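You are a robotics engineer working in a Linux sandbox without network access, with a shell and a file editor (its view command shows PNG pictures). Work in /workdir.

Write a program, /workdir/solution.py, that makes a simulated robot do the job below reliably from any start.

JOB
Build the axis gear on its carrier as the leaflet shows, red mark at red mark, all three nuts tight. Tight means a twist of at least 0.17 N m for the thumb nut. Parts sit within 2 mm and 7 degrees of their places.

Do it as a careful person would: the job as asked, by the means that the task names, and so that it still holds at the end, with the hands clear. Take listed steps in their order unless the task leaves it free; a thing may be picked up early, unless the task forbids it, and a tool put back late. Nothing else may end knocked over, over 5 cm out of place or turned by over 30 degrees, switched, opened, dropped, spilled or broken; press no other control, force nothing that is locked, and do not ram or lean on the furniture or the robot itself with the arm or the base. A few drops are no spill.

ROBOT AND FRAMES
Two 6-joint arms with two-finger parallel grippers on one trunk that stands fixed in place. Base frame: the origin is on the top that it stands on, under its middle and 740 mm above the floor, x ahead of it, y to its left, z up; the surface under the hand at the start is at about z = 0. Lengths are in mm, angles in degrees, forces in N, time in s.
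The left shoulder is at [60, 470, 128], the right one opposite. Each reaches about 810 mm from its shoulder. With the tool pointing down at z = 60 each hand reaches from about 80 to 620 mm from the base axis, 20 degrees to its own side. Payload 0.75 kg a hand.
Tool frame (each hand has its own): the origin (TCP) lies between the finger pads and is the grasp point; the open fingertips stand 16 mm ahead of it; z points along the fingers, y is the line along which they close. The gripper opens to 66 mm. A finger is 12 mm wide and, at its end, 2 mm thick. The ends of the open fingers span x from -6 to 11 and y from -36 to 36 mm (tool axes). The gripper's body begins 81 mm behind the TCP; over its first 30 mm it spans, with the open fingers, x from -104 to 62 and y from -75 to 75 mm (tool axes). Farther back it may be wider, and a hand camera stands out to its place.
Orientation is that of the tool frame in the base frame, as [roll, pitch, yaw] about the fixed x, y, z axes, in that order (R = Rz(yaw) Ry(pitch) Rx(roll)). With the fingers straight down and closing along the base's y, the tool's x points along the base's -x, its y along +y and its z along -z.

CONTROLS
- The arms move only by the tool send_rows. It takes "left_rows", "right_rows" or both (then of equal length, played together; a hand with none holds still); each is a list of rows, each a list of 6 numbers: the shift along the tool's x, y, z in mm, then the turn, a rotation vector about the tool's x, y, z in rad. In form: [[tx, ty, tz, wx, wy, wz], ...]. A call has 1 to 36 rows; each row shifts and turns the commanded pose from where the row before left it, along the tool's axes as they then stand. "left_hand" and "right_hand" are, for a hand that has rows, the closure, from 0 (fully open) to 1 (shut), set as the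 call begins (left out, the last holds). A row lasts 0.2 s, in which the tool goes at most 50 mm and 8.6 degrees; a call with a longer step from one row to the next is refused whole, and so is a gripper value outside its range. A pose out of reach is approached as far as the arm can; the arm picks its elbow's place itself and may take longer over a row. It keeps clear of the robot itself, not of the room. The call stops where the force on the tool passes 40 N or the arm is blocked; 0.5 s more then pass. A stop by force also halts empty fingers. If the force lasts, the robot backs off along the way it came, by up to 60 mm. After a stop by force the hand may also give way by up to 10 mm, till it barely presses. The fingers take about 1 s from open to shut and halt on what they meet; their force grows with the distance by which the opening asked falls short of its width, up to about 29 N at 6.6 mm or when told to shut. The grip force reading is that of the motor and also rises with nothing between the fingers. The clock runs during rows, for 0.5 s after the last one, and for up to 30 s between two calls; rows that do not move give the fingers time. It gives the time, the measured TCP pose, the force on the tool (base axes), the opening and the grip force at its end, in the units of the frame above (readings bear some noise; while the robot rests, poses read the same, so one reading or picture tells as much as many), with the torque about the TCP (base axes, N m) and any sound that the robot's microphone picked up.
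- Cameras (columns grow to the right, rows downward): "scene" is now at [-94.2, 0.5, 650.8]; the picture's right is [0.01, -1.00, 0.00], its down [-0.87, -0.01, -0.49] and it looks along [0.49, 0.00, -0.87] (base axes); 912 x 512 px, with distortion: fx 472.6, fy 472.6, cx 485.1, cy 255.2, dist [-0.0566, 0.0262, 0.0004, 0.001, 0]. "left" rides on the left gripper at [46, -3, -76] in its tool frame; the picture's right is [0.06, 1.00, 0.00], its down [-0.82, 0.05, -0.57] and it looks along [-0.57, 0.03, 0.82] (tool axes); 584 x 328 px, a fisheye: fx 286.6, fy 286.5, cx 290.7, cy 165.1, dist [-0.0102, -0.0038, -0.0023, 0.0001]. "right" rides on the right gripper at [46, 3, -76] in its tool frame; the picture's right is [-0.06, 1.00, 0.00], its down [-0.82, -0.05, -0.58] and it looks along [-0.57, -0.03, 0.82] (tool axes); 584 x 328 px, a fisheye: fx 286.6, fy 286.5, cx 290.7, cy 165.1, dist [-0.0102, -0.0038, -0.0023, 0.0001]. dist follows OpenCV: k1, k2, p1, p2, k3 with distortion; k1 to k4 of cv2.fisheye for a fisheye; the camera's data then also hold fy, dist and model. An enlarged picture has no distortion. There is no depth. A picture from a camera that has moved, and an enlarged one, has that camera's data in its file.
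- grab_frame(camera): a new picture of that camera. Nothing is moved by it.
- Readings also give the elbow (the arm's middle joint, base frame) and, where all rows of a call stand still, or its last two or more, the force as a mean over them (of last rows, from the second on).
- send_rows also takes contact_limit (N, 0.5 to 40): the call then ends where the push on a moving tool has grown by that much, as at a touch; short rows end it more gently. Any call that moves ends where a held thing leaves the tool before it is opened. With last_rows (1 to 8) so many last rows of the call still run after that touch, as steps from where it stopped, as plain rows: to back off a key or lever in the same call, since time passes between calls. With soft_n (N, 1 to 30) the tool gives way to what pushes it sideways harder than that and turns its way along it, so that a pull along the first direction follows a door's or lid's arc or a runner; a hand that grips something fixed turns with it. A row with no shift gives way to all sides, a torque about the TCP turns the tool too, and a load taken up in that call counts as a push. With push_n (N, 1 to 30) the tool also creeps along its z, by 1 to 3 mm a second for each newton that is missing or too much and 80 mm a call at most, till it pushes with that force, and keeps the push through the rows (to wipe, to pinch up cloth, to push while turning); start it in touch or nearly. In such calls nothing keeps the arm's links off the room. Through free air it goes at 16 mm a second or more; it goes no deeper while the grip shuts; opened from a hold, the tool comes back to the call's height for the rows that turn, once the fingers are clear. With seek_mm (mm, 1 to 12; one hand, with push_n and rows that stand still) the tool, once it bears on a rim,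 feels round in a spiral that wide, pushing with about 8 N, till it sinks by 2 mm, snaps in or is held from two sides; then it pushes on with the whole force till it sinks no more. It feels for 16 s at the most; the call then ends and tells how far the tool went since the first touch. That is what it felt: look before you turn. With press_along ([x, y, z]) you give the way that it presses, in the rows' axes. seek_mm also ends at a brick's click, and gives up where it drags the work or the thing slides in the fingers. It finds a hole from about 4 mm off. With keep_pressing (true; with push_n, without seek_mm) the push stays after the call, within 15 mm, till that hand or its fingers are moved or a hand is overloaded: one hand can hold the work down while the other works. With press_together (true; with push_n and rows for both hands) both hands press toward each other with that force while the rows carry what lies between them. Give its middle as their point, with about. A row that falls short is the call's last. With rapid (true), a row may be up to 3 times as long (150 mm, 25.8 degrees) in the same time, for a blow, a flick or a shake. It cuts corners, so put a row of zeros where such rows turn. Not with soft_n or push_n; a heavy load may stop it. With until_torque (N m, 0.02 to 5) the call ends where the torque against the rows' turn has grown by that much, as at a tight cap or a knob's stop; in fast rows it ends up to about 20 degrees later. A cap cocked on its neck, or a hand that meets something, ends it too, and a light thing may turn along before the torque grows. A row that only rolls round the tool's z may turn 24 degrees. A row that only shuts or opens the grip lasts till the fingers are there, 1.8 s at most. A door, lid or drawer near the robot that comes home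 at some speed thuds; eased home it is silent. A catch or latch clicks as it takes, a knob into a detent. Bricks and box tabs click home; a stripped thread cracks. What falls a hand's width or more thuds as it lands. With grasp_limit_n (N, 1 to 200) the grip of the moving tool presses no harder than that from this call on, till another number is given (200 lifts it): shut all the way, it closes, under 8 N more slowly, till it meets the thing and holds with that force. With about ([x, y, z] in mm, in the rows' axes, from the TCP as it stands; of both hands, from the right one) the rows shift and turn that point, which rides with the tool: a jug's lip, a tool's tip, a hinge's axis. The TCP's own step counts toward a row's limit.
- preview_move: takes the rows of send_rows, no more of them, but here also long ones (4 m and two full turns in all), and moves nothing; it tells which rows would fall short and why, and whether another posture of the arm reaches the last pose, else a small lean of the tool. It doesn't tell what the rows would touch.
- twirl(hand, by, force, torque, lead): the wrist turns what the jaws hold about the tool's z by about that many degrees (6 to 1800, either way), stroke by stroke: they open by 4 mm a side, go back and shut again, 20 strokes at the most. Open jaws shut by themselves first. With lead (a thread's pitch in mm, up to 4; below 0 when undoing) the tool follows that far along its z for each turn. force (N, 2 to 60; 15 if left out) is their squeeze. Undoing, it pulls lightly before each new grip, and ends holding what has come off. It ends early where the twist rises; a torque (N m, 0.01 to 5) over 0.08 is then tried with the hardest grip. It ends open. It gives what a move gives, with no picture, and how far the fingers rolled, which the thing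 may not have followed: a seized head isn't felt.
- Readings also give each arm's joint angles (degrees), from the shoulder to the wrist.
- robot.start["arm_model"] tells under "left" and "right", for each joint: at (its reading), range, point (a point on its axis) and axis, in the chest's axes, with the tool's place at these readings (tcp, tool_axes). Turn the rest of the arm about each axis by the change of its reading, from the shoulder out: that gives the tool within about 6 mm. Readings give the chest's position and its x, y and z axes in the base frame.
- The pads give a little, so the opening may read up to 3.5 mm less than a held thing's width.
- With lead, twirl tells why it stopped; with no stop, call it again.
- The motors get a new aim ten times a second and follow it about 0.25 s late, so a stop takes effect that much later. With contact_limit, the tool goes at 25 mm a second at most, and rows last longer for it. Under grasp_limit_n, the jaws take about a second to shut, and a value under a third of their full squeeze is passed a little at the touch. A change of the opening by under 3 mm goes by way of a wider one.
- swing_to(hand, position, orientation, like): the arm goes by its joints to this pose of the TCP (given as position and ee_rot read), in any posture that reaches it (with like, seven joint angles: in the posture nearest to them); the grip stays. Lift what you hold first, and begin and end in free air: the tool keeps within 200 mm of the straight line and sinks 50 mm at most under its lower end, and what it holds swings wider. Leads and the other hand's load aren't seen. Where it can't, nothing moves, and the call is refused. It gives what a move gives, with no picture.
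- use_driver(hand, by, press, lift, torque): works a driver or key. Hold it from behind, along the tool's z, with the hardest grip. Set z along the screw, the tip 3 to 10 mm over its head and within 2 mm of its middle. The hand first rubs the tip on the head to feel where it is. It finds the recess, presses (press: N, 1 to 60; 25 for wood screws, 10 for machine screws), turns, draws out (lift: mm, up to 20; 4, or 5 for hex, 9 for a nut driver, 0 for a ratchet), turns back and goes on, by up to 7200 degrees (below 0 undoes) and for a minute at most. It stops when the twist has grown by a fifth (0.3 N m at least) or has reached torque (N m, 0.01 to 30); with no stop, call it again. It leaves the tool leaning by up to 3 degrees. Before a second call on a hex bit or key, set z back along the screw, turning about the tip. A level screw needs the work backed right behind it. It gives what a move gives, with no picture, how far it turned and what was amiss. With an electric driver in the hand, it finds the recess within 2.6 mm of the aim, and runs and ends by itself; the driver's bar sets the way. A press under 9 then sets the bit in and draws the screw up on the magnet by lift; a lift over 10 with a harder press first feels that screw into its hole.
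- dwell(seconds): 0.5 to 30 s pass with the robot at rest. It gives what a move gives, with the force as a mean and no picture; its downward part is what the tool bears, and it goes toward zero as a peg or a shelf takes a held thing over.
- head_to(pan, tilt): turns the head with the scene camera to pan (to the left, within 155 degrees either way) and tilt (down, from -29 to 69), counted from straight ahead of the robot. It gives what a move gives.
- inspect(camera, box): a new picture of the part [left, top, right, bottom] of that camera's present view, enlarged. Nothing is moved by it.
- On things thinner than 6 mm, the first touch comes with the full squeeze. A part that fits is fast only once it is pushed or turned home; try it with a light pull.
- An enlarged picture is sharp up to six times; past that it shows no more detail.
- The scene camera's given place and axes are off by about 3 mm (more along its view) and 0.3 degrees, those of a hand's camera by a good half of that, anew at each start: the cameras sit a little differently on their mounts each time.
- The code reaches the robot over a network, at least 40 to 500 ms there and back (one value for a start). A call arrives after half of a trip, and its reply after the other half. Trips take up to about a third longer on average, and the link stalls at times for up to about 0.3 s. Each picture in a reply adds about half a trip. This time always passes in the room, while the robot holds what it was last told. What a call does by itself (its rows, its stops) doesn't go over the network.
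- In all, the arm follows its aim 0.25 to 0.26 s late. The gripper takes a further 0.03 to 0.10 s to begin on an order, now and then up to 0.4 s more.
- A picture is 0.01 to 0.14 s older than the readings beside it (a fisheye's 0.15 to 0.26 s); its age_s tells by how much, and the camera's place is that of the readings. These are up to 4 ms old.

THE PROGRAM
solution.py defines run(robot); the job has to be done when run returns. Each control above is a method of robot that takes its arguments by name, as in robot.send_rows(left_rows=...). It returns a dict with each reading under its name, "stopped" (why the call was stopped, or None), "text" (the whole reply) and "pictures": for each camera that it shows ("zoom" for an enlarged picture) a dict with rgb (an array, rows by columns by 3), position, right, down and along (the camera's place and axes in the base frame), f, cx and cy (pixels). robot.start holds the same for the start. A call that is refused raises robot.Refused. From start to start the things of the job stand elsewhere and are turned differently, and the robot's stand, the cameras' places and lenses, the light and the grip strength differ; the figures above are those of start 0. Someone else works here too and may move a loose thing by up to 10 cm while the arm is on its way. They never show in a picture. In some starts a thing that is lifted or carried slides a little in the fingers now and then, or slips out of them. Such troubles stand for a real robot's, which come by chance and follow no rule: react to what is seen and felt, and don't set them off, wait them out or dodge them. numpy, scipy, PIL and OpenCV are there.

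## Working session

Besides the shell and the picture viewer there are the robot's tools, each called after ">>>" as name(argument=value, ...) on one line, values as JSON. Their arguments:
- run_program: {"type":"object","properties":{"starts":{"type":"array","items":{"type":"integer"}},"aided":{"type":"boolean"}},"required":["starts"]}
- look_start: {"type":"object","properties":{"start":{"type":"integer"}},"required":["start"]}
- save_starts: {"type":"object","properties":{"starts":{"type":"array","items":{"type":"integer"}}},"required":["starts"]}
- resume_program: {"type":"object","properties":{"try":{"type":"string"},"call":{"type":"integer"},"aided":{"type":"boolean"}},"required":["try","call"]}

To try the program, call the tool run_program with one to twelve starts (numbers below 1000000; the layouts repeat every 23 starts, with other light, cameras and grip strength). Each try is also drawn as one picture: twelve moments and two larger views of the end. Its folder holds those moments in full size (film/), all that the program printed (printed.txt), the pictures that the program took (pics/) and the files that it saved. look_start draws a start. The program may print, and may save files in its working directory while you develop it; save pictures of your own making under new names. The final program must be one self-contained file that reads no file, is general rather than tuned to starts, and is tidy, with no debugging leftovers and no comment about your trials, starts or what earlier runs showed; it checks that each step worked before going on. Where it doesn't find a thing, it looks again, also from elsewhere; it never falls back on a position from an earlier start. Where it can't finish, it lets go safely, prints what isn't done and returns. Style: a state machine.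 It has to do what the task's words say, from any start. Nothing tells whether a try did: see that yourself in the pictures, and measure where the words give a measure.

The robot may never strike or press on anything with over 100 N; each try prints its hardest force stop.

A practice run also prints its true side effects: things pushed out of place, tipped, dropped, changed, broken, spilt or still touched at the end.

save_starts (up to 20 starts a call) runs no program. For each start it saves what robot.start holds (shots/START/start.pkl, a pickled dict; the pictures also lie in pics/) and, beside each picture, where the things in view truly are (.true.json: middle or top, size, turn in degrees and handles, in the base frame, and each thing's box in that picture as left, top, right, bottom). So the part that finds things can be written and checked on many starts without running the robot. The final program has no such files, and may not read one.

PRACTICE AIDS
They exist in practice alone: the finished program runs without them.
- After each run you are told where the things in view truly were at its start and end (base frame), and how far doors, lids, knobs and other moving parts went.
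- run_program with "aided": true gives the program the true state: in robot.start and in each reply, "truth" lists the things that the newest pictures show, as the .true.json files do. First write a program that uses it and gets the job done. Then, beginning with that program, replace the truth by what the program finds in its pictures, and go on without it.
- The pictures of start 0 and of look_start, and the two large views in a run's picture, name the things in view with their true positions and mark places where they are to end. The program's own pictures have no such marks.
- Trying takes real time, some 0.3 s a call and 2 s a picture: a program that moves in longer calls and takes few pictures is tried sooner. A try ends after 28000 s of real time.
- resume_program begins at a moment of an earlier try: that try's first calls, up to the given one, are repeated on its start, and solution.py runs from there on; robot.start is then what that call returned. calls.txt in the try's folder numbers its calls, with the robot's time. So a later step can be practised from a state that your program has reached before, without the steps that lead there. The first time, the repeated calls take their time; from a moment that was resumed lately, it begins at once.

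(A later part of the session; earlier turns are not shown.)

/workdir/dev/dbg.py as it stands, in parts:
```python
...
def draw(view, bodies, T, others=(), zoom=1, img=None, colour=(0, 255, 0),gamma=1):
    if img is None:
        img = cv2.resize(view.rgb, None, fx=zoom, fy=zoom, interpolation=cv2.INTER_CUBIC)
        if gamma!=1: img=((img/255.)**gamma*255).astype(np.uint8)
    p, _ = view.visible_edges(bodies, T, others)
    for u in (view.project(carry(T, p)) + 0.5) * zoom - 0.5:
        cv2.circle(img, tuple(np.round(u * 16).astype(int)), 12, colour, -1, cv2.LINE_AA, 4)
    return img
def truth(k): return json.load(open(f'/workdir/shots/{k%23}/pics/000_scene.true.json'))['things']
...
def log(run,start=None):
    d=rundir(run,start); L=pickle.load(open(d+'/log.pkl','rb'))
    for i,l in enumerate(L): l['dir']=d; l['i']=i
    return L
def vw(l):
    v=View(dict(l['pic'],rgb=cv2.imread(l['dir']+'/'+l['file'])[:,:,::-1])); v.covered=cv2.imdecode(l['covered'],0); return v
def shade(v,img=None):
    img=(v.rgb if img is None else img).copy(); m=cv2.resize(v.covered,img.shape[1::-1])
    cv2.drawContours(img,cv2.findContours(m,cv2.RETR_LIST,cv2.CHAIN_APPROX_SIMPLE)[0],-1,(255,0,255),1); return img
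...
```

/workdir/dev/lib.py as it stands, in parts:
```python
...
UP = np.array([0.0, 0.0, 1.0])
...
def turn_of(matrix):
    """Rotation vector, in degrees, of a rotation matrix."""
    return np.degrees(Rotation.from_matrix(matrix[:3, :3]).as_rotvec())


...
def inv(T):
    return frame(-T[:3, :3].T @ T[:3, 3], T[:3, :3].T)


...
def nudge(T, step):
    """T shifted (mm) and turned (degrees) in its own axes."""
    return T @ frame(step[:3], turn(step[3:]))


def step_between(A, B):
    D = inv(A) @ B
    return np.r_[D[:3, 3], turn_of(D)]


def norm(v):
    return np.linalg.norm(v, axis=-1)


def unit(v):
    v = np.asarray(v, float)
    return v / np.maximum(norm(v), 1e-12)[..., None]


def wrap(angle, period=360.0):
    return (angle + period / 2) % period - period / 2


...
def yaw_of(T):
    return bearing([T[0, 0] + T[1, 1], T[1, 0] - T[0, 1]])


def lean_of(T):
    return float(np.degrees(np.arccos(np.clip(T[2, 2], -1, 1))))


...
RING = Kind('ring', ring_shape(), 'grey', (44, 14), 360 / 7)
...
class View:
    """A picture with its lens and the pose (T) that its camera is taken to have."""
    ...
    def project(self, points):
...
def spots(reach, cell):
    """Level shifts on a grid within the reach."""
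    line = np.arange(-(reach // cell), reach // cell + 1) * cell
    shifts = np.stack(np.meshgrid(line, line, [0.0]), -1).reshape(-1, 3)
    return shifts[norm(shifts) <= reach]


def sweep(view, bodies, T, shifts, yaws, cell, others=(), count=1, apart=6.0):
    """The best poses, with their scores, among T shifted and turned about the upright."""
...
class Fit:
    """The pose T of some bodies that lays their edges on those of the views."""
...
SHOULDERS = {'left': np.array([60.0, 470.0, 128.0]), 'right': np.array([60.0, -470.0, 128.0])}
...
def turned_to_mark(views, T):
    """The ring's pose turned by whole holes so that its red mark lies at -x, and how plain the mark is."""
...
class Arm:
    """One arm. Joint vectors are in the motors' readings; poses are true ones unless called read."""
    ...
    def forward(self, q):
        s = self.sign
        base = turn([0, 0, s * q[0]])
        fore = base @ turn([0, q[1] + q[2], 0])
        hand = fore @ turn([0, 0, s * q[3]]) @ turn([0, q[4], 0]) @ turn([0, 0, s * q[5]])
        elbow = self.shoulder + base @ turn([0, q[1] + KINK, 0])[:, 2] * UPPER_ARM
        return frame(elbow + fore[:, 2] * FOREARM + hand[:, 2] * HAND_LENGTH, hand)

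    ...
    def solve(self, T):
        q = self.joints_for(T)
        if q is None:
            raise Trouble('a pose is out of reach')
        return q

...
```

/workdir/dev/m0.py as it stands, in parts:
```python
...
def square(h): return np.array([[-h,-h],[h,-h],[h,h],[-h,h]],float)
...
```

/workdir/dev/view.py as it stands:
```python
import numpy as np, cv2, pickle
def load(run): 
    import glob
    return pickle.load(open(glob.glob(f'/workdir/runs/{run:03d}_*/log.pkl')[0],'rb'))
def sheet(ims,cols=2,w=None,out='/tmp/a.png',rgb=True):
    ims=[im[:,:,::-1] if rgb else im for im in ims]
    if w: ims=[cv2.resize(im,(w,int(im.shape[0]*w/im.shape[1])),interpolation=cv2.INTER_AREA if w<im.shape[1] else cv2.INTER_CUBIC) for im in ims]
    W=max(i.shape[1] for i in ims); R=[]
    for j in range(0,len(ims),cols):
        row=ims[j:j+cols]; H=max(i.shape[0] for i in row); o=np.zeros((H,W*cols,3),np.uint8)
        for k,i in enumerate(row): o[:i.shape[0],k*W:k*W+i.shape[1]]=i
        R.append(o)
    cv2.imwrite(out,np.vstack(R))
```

View /tmp/a.png

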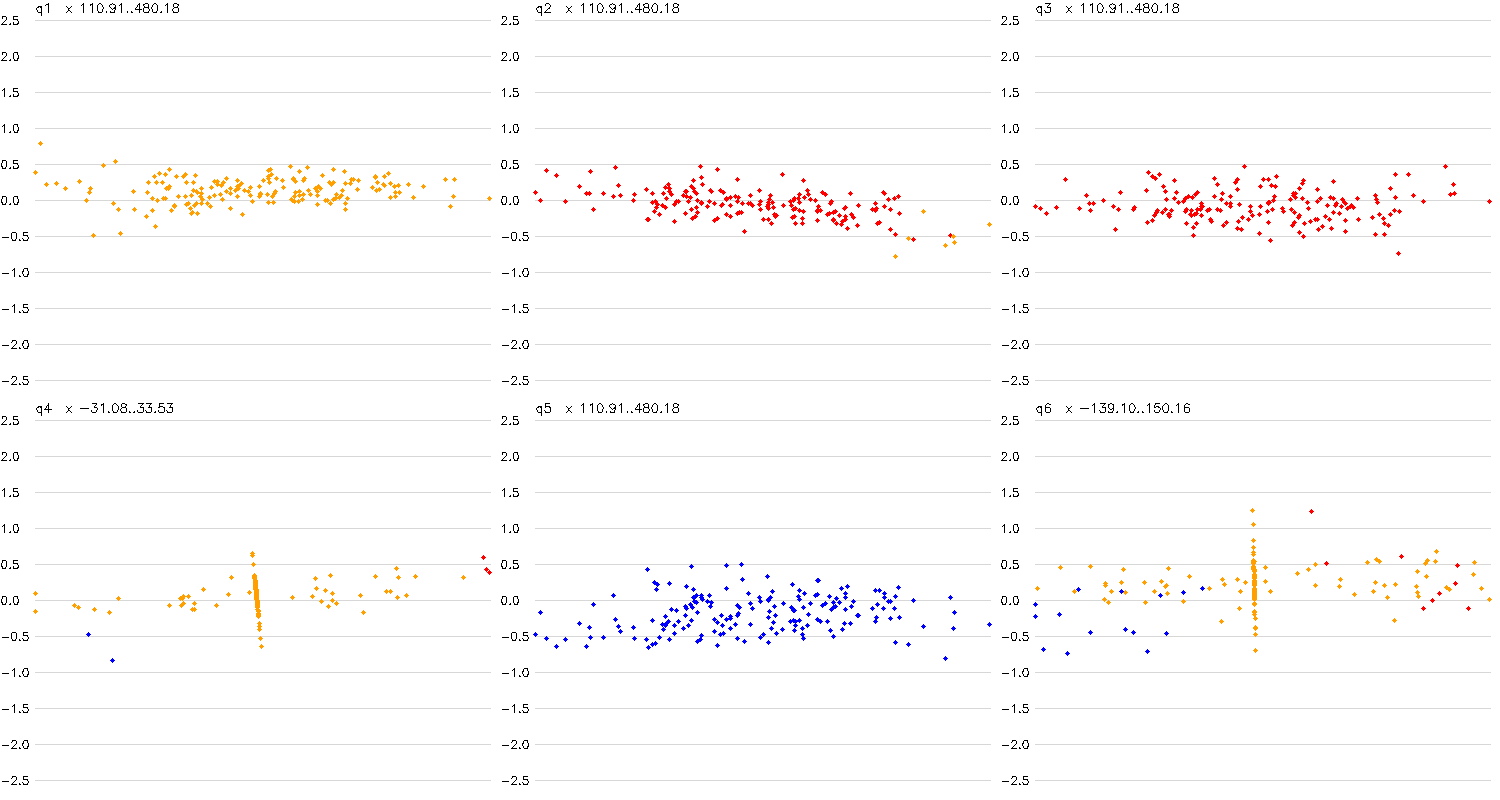

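```bash
cd /workdir/dev; cat > t15.py <<'E'
from dbg import *
class R: start=pickle.load(open('/workdir/shots/0/start.pkl','rb'))
A={s:Arm(R,s) for s in SHOULDERS}
D={k:pickle.load(open(f'/workdir/runs/013_start{k}/fr.pkl','rb')) for k in (0,1,3,5)}
def err(d):
    a=A[d['side']]; P,Q=a.forward(d['q']),a.forward(d['cmd']); r=unit((P[:3,3]-a.shoulder)*[1,1,0]); B=np.c_[r,np.cross(UP,r)*a.sign,UP]
    return np.r_[(P[:3,3]-Q[:3,3])@B,turn_of(P@inv(Q))@B*[a.sign,1,a.sign]]
for n in (1,2,3,6):
    S=[];C=[]
    for k in D:
        for s in SHOULDERS:
            L=[d for d in D[k] if d['tag']=='var' and d['n']==n and d['side']==s]
            E=np.array([err(d) for d in L]); S.append(E.std(0,ddof=1)); Q=np.array([d['cmd']-d['q'] for d in L]); C+=list(Q-Q.mean(0))
    print(n,'std rad lat z',np.sqrt(np.mean(np.square(S),0)))
    if n in(2,3): print(np.corrcoef(np.array(C).T))
for d in D[0]:
    if d['tag']=='var' and d['side']=='right' and d['n'] in (2,3): print(d['n'],d['q'],d['cmd']-d['q'],err(d),np.array(d['F']))
E
python t15.py
```

```text
1 std rad lat z [0.5  0.94 0.66 0.1  0.12 0.14]
2 std rad lat z [0.48 0.72 0.48 0.1  0.14 0.13]
[[ 1.   -0.19  0.26 -0.45 -0.32  0.5 ]
 [-0.19  1.   -0.92  0.17  0.82 -0.25]
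 [ 0.26 -0.92  1.   -0.13 -0.92  0.33]
 [-0.45  0.17 -0.13  1.    0.19 -0.34]
 [-0.32  0.82 -0.92  0.19  1.   -0.35]
 [ 0.5  -0.25  0.33 -0.34 -0.35  1.  ]]
3 std rad lat z [0.42 0.56 0.49 0.09 0.09 0.14]
[[ 1.    0.47 -0.3  -0.33  0.24  0.35]
 [ 0.47  1.   -0.85 -0.32  0.57  0.44]
 [-0.3  -0.85  1.    0.25 -0.81 -0.19]
 [-0.33 -0.32  0.25  1.   -0.14 -0.13]
 [ 0.24  0.57 -0.81 -0.14  1.   -0.07]
 [ 0.35  0.44 -0.19 -0.13 -0.07  1.  ]]
6 std rad lat z [0.38 0.72 0.98 0.11 0.11 0.12]
2 [35.13 24.18 77.63  0.12 79.62  1.11] [ 0.31 -0.62  0.4   0.18 -0.68  0.41] [-0.66 -3.13 -3.01 -0.17  0.9   0.14] [1.4 0.4 2.9]
3 [35.12 23.95 78.17  0.42 78.94  0.32] [ 0.24 -0.52  0.09  0.07 -0.33  0.18] [-0.81 -2.18 -3.76 -0.07  0.75 -0.04] [2.  1.  2.7]
2 [35.06 24.01 78.03  0.25 78.92  1.1 ] [ 0.   -0.13 -0.6   0.24  0.18  0.07] [-2.14 -0.82 -4.17 -0.23  0.56  0.11] [1.4 0.8 2.1]
3 [35.3  24.6  77.04  0.1  79.83  0.39] [ 0.24 -0.59  0.24  0.12 -0.5   0.55] [-0.75 -2.4  -3.6  -0.11  0.85  0.33] [2.7 1.  3. ]
2 [35.29 23.68 78.81  0.41 78.34  0.5 ] [ 0.12 -0.54 -0.05  0.24 -0.04  0.29] [-0.47 -1.85 -4.66 -0.23  0.63  0.21] [0.3 1.  2.3]
3 [35.37 24.35 77.84  0.09 79.2   0.58] [ 0.11 -0.92  0.58  0.13 -0.6   0.31] [ 0.35 -1.32 -4.54 -0.12  0.94  0.23] [1.2 0.3 2.2]
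2 [35.38 23.83 78.43  0.01 79.05  0.24] [-0.13 -0.33 -0.26  0.4  -0.1   0.14] [-1.62 -0.34 -3.96 -0.39  0.69  0.35] [1.1 0.9 2.7]
3 [35.06 24.23 77.95  0.71 78.85  0.61] [ 0.07 -0.77  0.46  0.07 -0.48  0.25] [ 0.29 -0.84 -3.94 -0.06  0.79  0.2 ] [0.7 1.4 2.7]
2 [35.45 23.71 78.49  0.1  78.52  0.42] [ 0.01 -0.55  0.04  0.27 -0.17  0.14] [-0.53 -0.98 -4.34 -0.26  0.69  0.18] [2.1 0.2 2.5]
3 [35.13 24.05 78.46  0.3  78.37 -0.61] [ 0.14 -0.53  0.02  0.23 -0.26  0.34] [-0.92 -1.94 -4.23 -0.22  0.76  0.25] [1.6 0.1 1.7]
2 [35.17 24.75 77.22 -0.01 79.34 -0.21] [ 0.17 -0.62  0.13  0.16 -0.24  0.48] [-0.39 -1.96 -4.46 -0.15  0.73  0.34] [1.3 0.5 2. ]
3 [35.09 24.64 77.26  0.5  79.65 -0.1 ] [ 0.19 -0.82  0.68  0.12 -0.65  0.45] [ 0.67 -1.96 -3.21 -0.1   0.79  0.29] [ 1.  -0.6  3.1]
```

```bash
cd /workdir/runs; ls 013_start1/film; python - <<'E'
import cv2,glob,numpy as np
f=sorted(glob.glob('/workdir/runs/013_start1/film/*'))
ims=[cv2.imread(x) for x in (f[0],f[-3],f[-2],f[-1])]
print([i.shape for i in ims])
ims=[cv2.resize(i,(760,int(760*i.shape[0]/i.shape[1]))) for i in ims]
H=max(i.shape[0] for i in ims); ims=[np.pad(i,((0,H-i.shape[0]),(0,0),(0,0))) for i in ims]
cv2.imwrite('/tmp/a.png',np.vstack([np.hstack(ims[:2]),np.hstack(ims[2:])]))
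E
```

```text
00_0s.png
01_13s.png
02_25s.png
03_42s.png
04_55s.png
05_66s.png
06_77s.png
07_90s.png
08_103s.png
09_123s.png
10_138s.png
11_153s.png
[(400, 640, 3), (400, 640, 3), (400, 640, 3), (400, 640, 3)]
```

View /tmp/a.png

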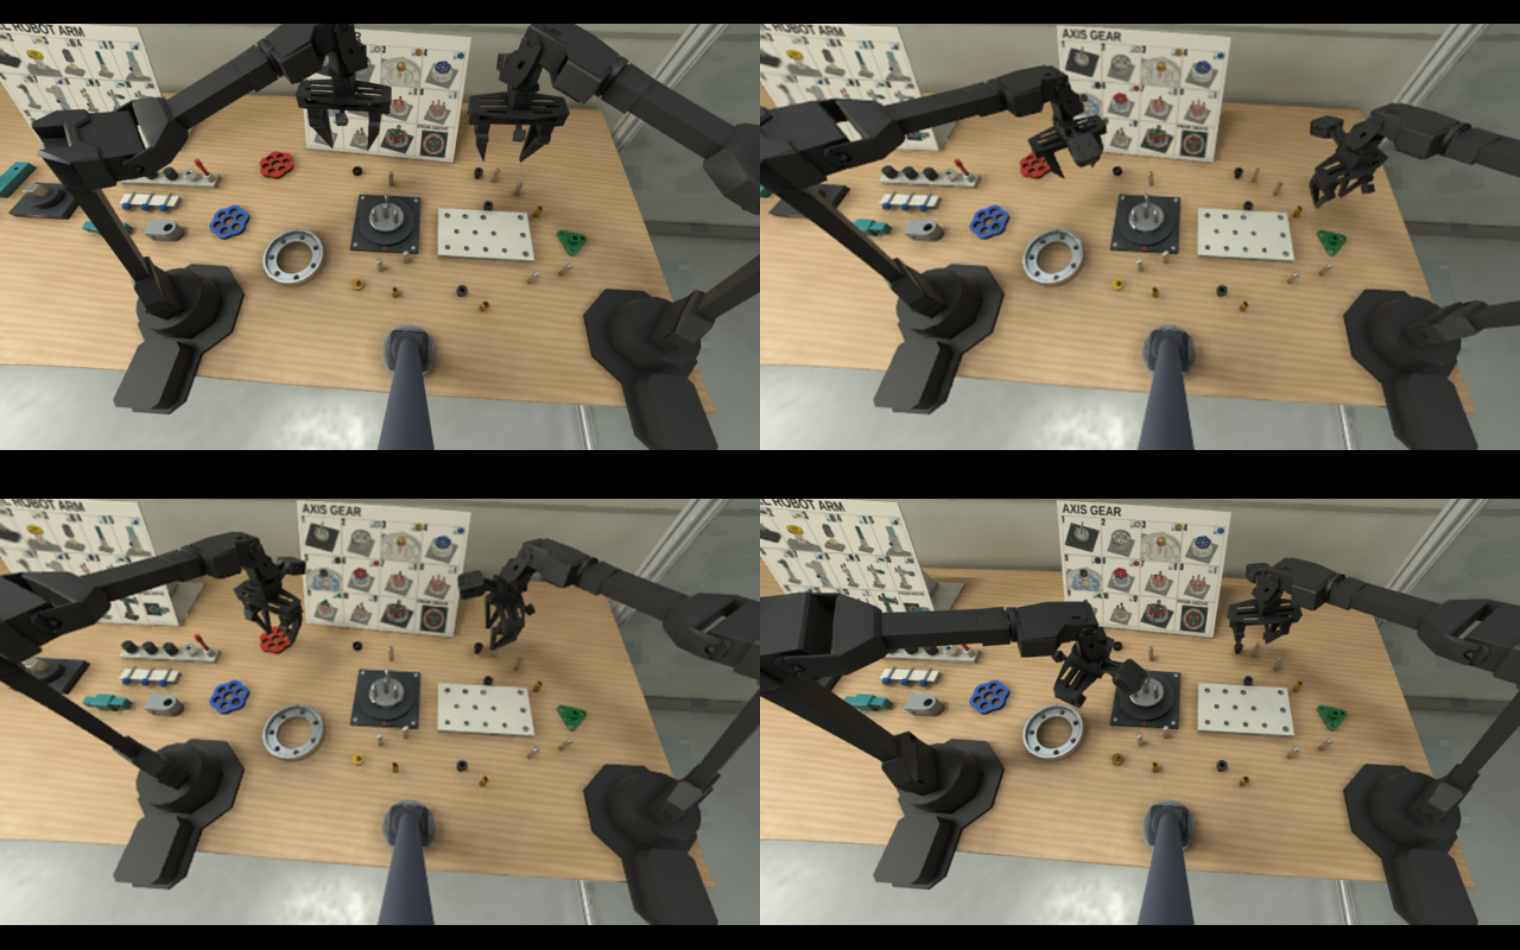

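```bash
cd /workdir/dev
cat >> dbg.py <<'E'
KN={x.name:x for x in vars(lib).values() if isinstance(x,Kind)}
def named(L): return [(KN[n].shape,T) for n,T in L if n]
def show(run,start,ids,cols=3,w=500,fits=True,gamma=1):
    L=log(run,start); ims=[]
    for i in ids:
        v=vw(L[i]); img=shade(v); img=((img/255.)**gamma*255).astype(np.uint8)
        for f,c in zip(L[i]['fits'][-3:] if fits else [],[(0,255,0),(255,255,0),(0,255,255)]): img=draw(v,named(f['bodies']),f['T'],named(f['others']),img=img,colour=c)
        cv2.putText(img,'%d %s'%(i,L[i]['tag']),(5,20),0,.7,(255,255,255),2); ims.append(img)
    sheet(ims,cols,w)
E
grep -n "ring\|look" ../runs/012_start1/trace.txt | sed -n '15,40p' | cut -c1-140; python - <<'E'
from dbg import *
for st in (0,1):
    L=log(12,st)
    for l in L:
        if l['tag'] in('bring_ring','insert_ring'):
            v=vw(l); f=l['fits'][0]; T=f['start']
            best=max((Fit([v],RING.body,nudge(T,[0,0,dz,a,b,0]),[3,3,5,8,8,4],named(f['others']),widths=(4,2,1,.5,.3)) for a in(-5,0,5) for b in(-5,0,5) for dz in (0,-5)),key=lambda F:F.share)
            print(st,l['i'],best.share,'lean',lean_of(best.T),step_between(T,best.T),'tool',(inv(T)@l['tool'])[:3,3])
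        if l['tag'] in('approach_ring','grasp_ring'):
            v=vw(l); T=l['fits'][0]['T']; P,m=turned_to_mark([v],T); print('mark',yaw_of(T),yaw_of(P),m)
show(12,0,[13,15,16])
E
```

```text
26:[42 100] == choose ring
27:[42 100] == approach ring left lean 0 cost 1.5  [198.57 275.07   0.  ]
28:[45 110]   look 11
29:[45 110]     fit ring share 0.70 n 542 [-0.87 -0.29 -1.25  0.11  0.02  0.03]
30:[45 110] == grasp ring
33:[48 117]   look 12
34:[48 117]     fit ring share 0.67 n 512 [ 0.21 -0.33  0.25  0.    0.01 -0.11]
37:[52 126] == bring ring
38:[54 131]   look 13
39:[54 131]     fit ring share 0.56 n 530 [ 0.62  1.05 -1.27  0.6  -2.05 -1.04]
41:[54 131] == insert ring
44:[57 141]   look 14
45:[57 141]     fit ring share 0.55 n 496 [ 0.1   0.52 -0.39 -0.1   0.13  0.14]
54:[64 175] == release ring
56:[66 180] == check ring
57:[67 180]   look 15
59:[67 180]     fit ring share 0.71 n 474 [ 0.4   0.    0.01 -0.08 -0.13 -1.72]
62:[72 190]   look 16
67:[75 197]   look 17
71:[79 206] == bring gold cam
72:[82 217]   look 18
77:[84 221]   look 19
89:[94 249]   look 20
mark -2.1311683163886794 -2.1311683163886794 1.1705699291530294
mark -2.272075879937939 -2.272075879937939 1.2258838060393633
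0 15 0.5568401700248051 lean 2.361674307938326 [ 3.12 -0.02 -1.3   1.37 -0.93  2.13] tool [15.72 63.04 31.49]
0 16 0.558802668837385 lean 4.256349724153873 [ 1.57  0.34 -0.8   0.61 -4.21  0.74] tool [14.21 63.03 31.57]
mark 30.819802377221325 -174.8944833370644 0.058458154735664195
mark 30.708903740631214 -123.57681054508308 0.05277434085586799
1 13 0.5607490617695616 lean 2.052762809418302 [ 0.5   1.06 -1.49  0.58 -1.88 -1.01] tool [62.48 17.94 30.9 ]
1 14 0.5529060073875012 lean 0.08322680246273695 [ 0.05  0.51 -0.48 -0.1   0.2   0.15] tool [62.64 18.34 29.76]
```

View /tmp/a.png

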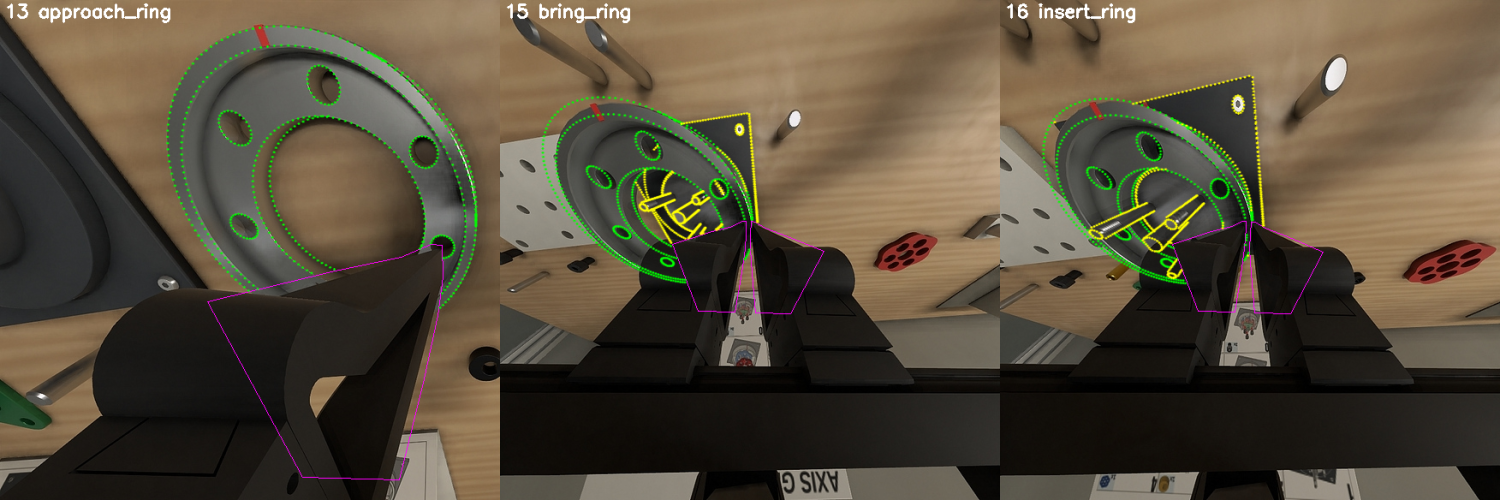

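```bash
cd /workdir/dev; cat > t16.py <<'E'
from dbg import *
ims=[]
for k in range(12):
    P=pickle.load(open(f'/workdir/runs/009_start{k}/pics.pkl','rb')); V=[View(p) for p in P]
    th,_=pickle.load(open(f'room{k}.pkl','rb')); T=[T for n,T in th if n=='ring'][0]
    v=min(V[1:],key=lambda v:np.abs((v.project(T[:3,3])-v.size/2)/v.size).max())
    s,T=sweep(v,RING.body,T,spots(10,1),[0],1)[0]; T=Fit([v],RING.body,T,[3,3,3,.5,.5,5]).T
    P,m=turned_to_mark([v],T); ty=[t['yaw'] for t in truth(k) if t['name']=='pin ring'][0]+90
    print(k,round(wrap(yaw_of(P)-ty)),round(m,2),end=' | ')
    c=v.project(T[:3,3]+UP*20); ims.append(cv2.getRectSubPix(v.rgb,(250,250),tuple(map(float,c))))
sheet(ims,6)
E
python t16.py
```

```text
0 0 1.22 | 1 -154 0.01 | 2 0 1.12 | 3 0 1.1 | 4 0 1.03 | 5 155 0.0 | 6 0 1.09 | 7 0 1.09 | 8 0 1.13 | 9 1 1.08 | 10 0 1.1 | 11 -1 1.12 | 
```

View /tmp/a.png

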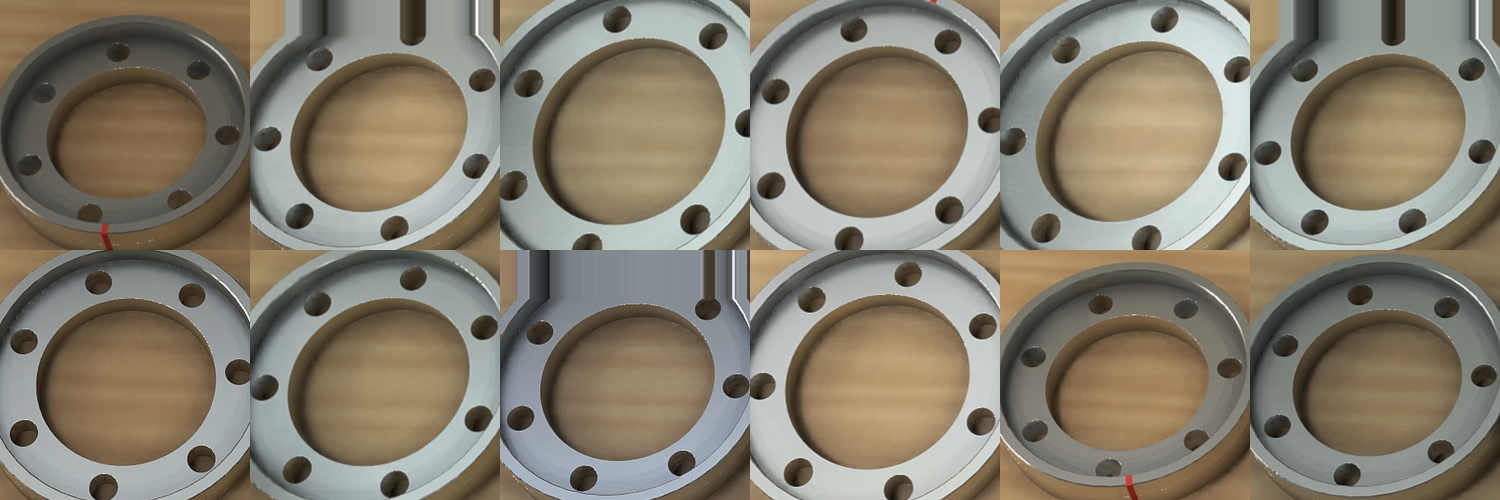

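```bash
cd /workdir/dev; cat > t17.py <<'E'
from dbg import *
class R: start=pickle.load(open('/workdir/shots/0/start.pkl','rb'))
A={s:Arm(R,s) for s in SHOULDERS}
D=[d for k in (0,1,3,5) for d in pickle.load(open(f'/workdir/runs/013_start{k}/fr.pkl','rb')) if d['way'].all()]
def feats(d,j):
    q=np.radians(d['q']); s=A[d['side']].sign
    T=A[d['side']].forward(d['q']); w=T[:3,3]-200*T[:3,2]; r=norm((w-A[d['side']].shoulder)[:2])
    out=unit((w-A[d['side']].shoulder)*[1,1,0]); 
    return [1,d['way'][j],r/500,T[:3,2]@out,T[:3,2]@np.cross(UP,out)*s]
for j in range(6):
    for tags in (('post',),('top',),('var',)):
        P=[d for d in D if d['tag'] in tags and (d['tag']!='var' or d['n'] in(2,3))]; X=np.array([feats(d,j) for d in P]); y=np.array([(d['cmd']-d['q'])[j] for d in P])
        w=np.linalg.solve(X.T@X+np.diag([0,1,.3,.3,.3]),X.T@y); print('q%d'%(j+1),tags[0],w,'res %.2f'%(y-X@w).std(),'meanway %.1f'%X[:,1].mean(),'mean %.2f'%y.mean(), 'r %.2f'%X[:,2].mean())
E
python t17.py
```

```text
q1 post [0.04 0.   0.15 0.05 0.13] res 0.17 meanway 1.0 mean 0.13 r 0.58
q1 top [-0.3   0.3   0.29  0.13 -0.04] res 0.23 meanway 0.0 mean -0.12 r 0.58
q1 var [ 0.16  0.    0.   -0.02  0.03] res 0.10 meanway 1.0 mean 0.16 r 0.94
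q2 post [ 0.36  0.   -0.73 -0.05 -0.03] res 0.17 meanway 1.0 mean -0.07 r 0.58
q2 top [ 0.2   0.44 -1.12 -0.09  0.06] res 0.23 meanway 0.2 mean -0.38 r 0.58
q2 var [-0.52  0.   -0.05  0.07  0.01] res 0.14 meanway 1.0 mean -0.57 r 0.94
q3 post [-0.01  0.   -0.12 -0.14  0.24] res 0.21 meanway 1.0 mean -0.08 r 0.58
q3 top [-0.59  0.53 -0.02 -0.03  0.09] res 0.23 meanway -0.3 mean -0.74 r 0.58
q3 var [ 0.1   0.    0.08 -0.12 -0.  ] res 0.24 meanway 1.0 mean 0.18 r 0.94
q4 post [-0.27  0.25  0.14 -0.12  0.44] res 0.16 meanway 1.0 mean 0.06 r 0.58
q4 top [ 0.04  0.11 -0.05  0.02  0.68] res 0.21 meanway 0.3 mean 0.04 r 0.58
q4 var [ 0.15  0.   -0.    0.01 -0.07] res 0.11 meanway 1.0 mean 0.14 r 0.94
q5 post [-0.26  0.    0.16 -0.22 -0.14] res 0.25 meanway -1.0 mean -0.18 r 0.58
q5 top [-0.    0.17 -0.04 -0.41  0.02] res 0.24 meanway 0.4 mean 0.02 r 0.58
q5 var [-0.38  0.   -0.05  0.13 -0.01] res 0.20 meanway -1.0 mean -0.43 r 0.94
q6 post [-0.07  0.23  0.11  0.13 -0.03] res 0.27 meanway 0.8 mean 0.19 r 0.58
q6 top [-0.19  0.34  0.16 -0.04 -0.19] res 0.37 meanway 0.3 mean 0.01 r 0.58
q6 var [ 0.25  0.   -0.   -0.01  0.03] res 0.15 meanway 1.0 mean 0.25 r 0.94
```

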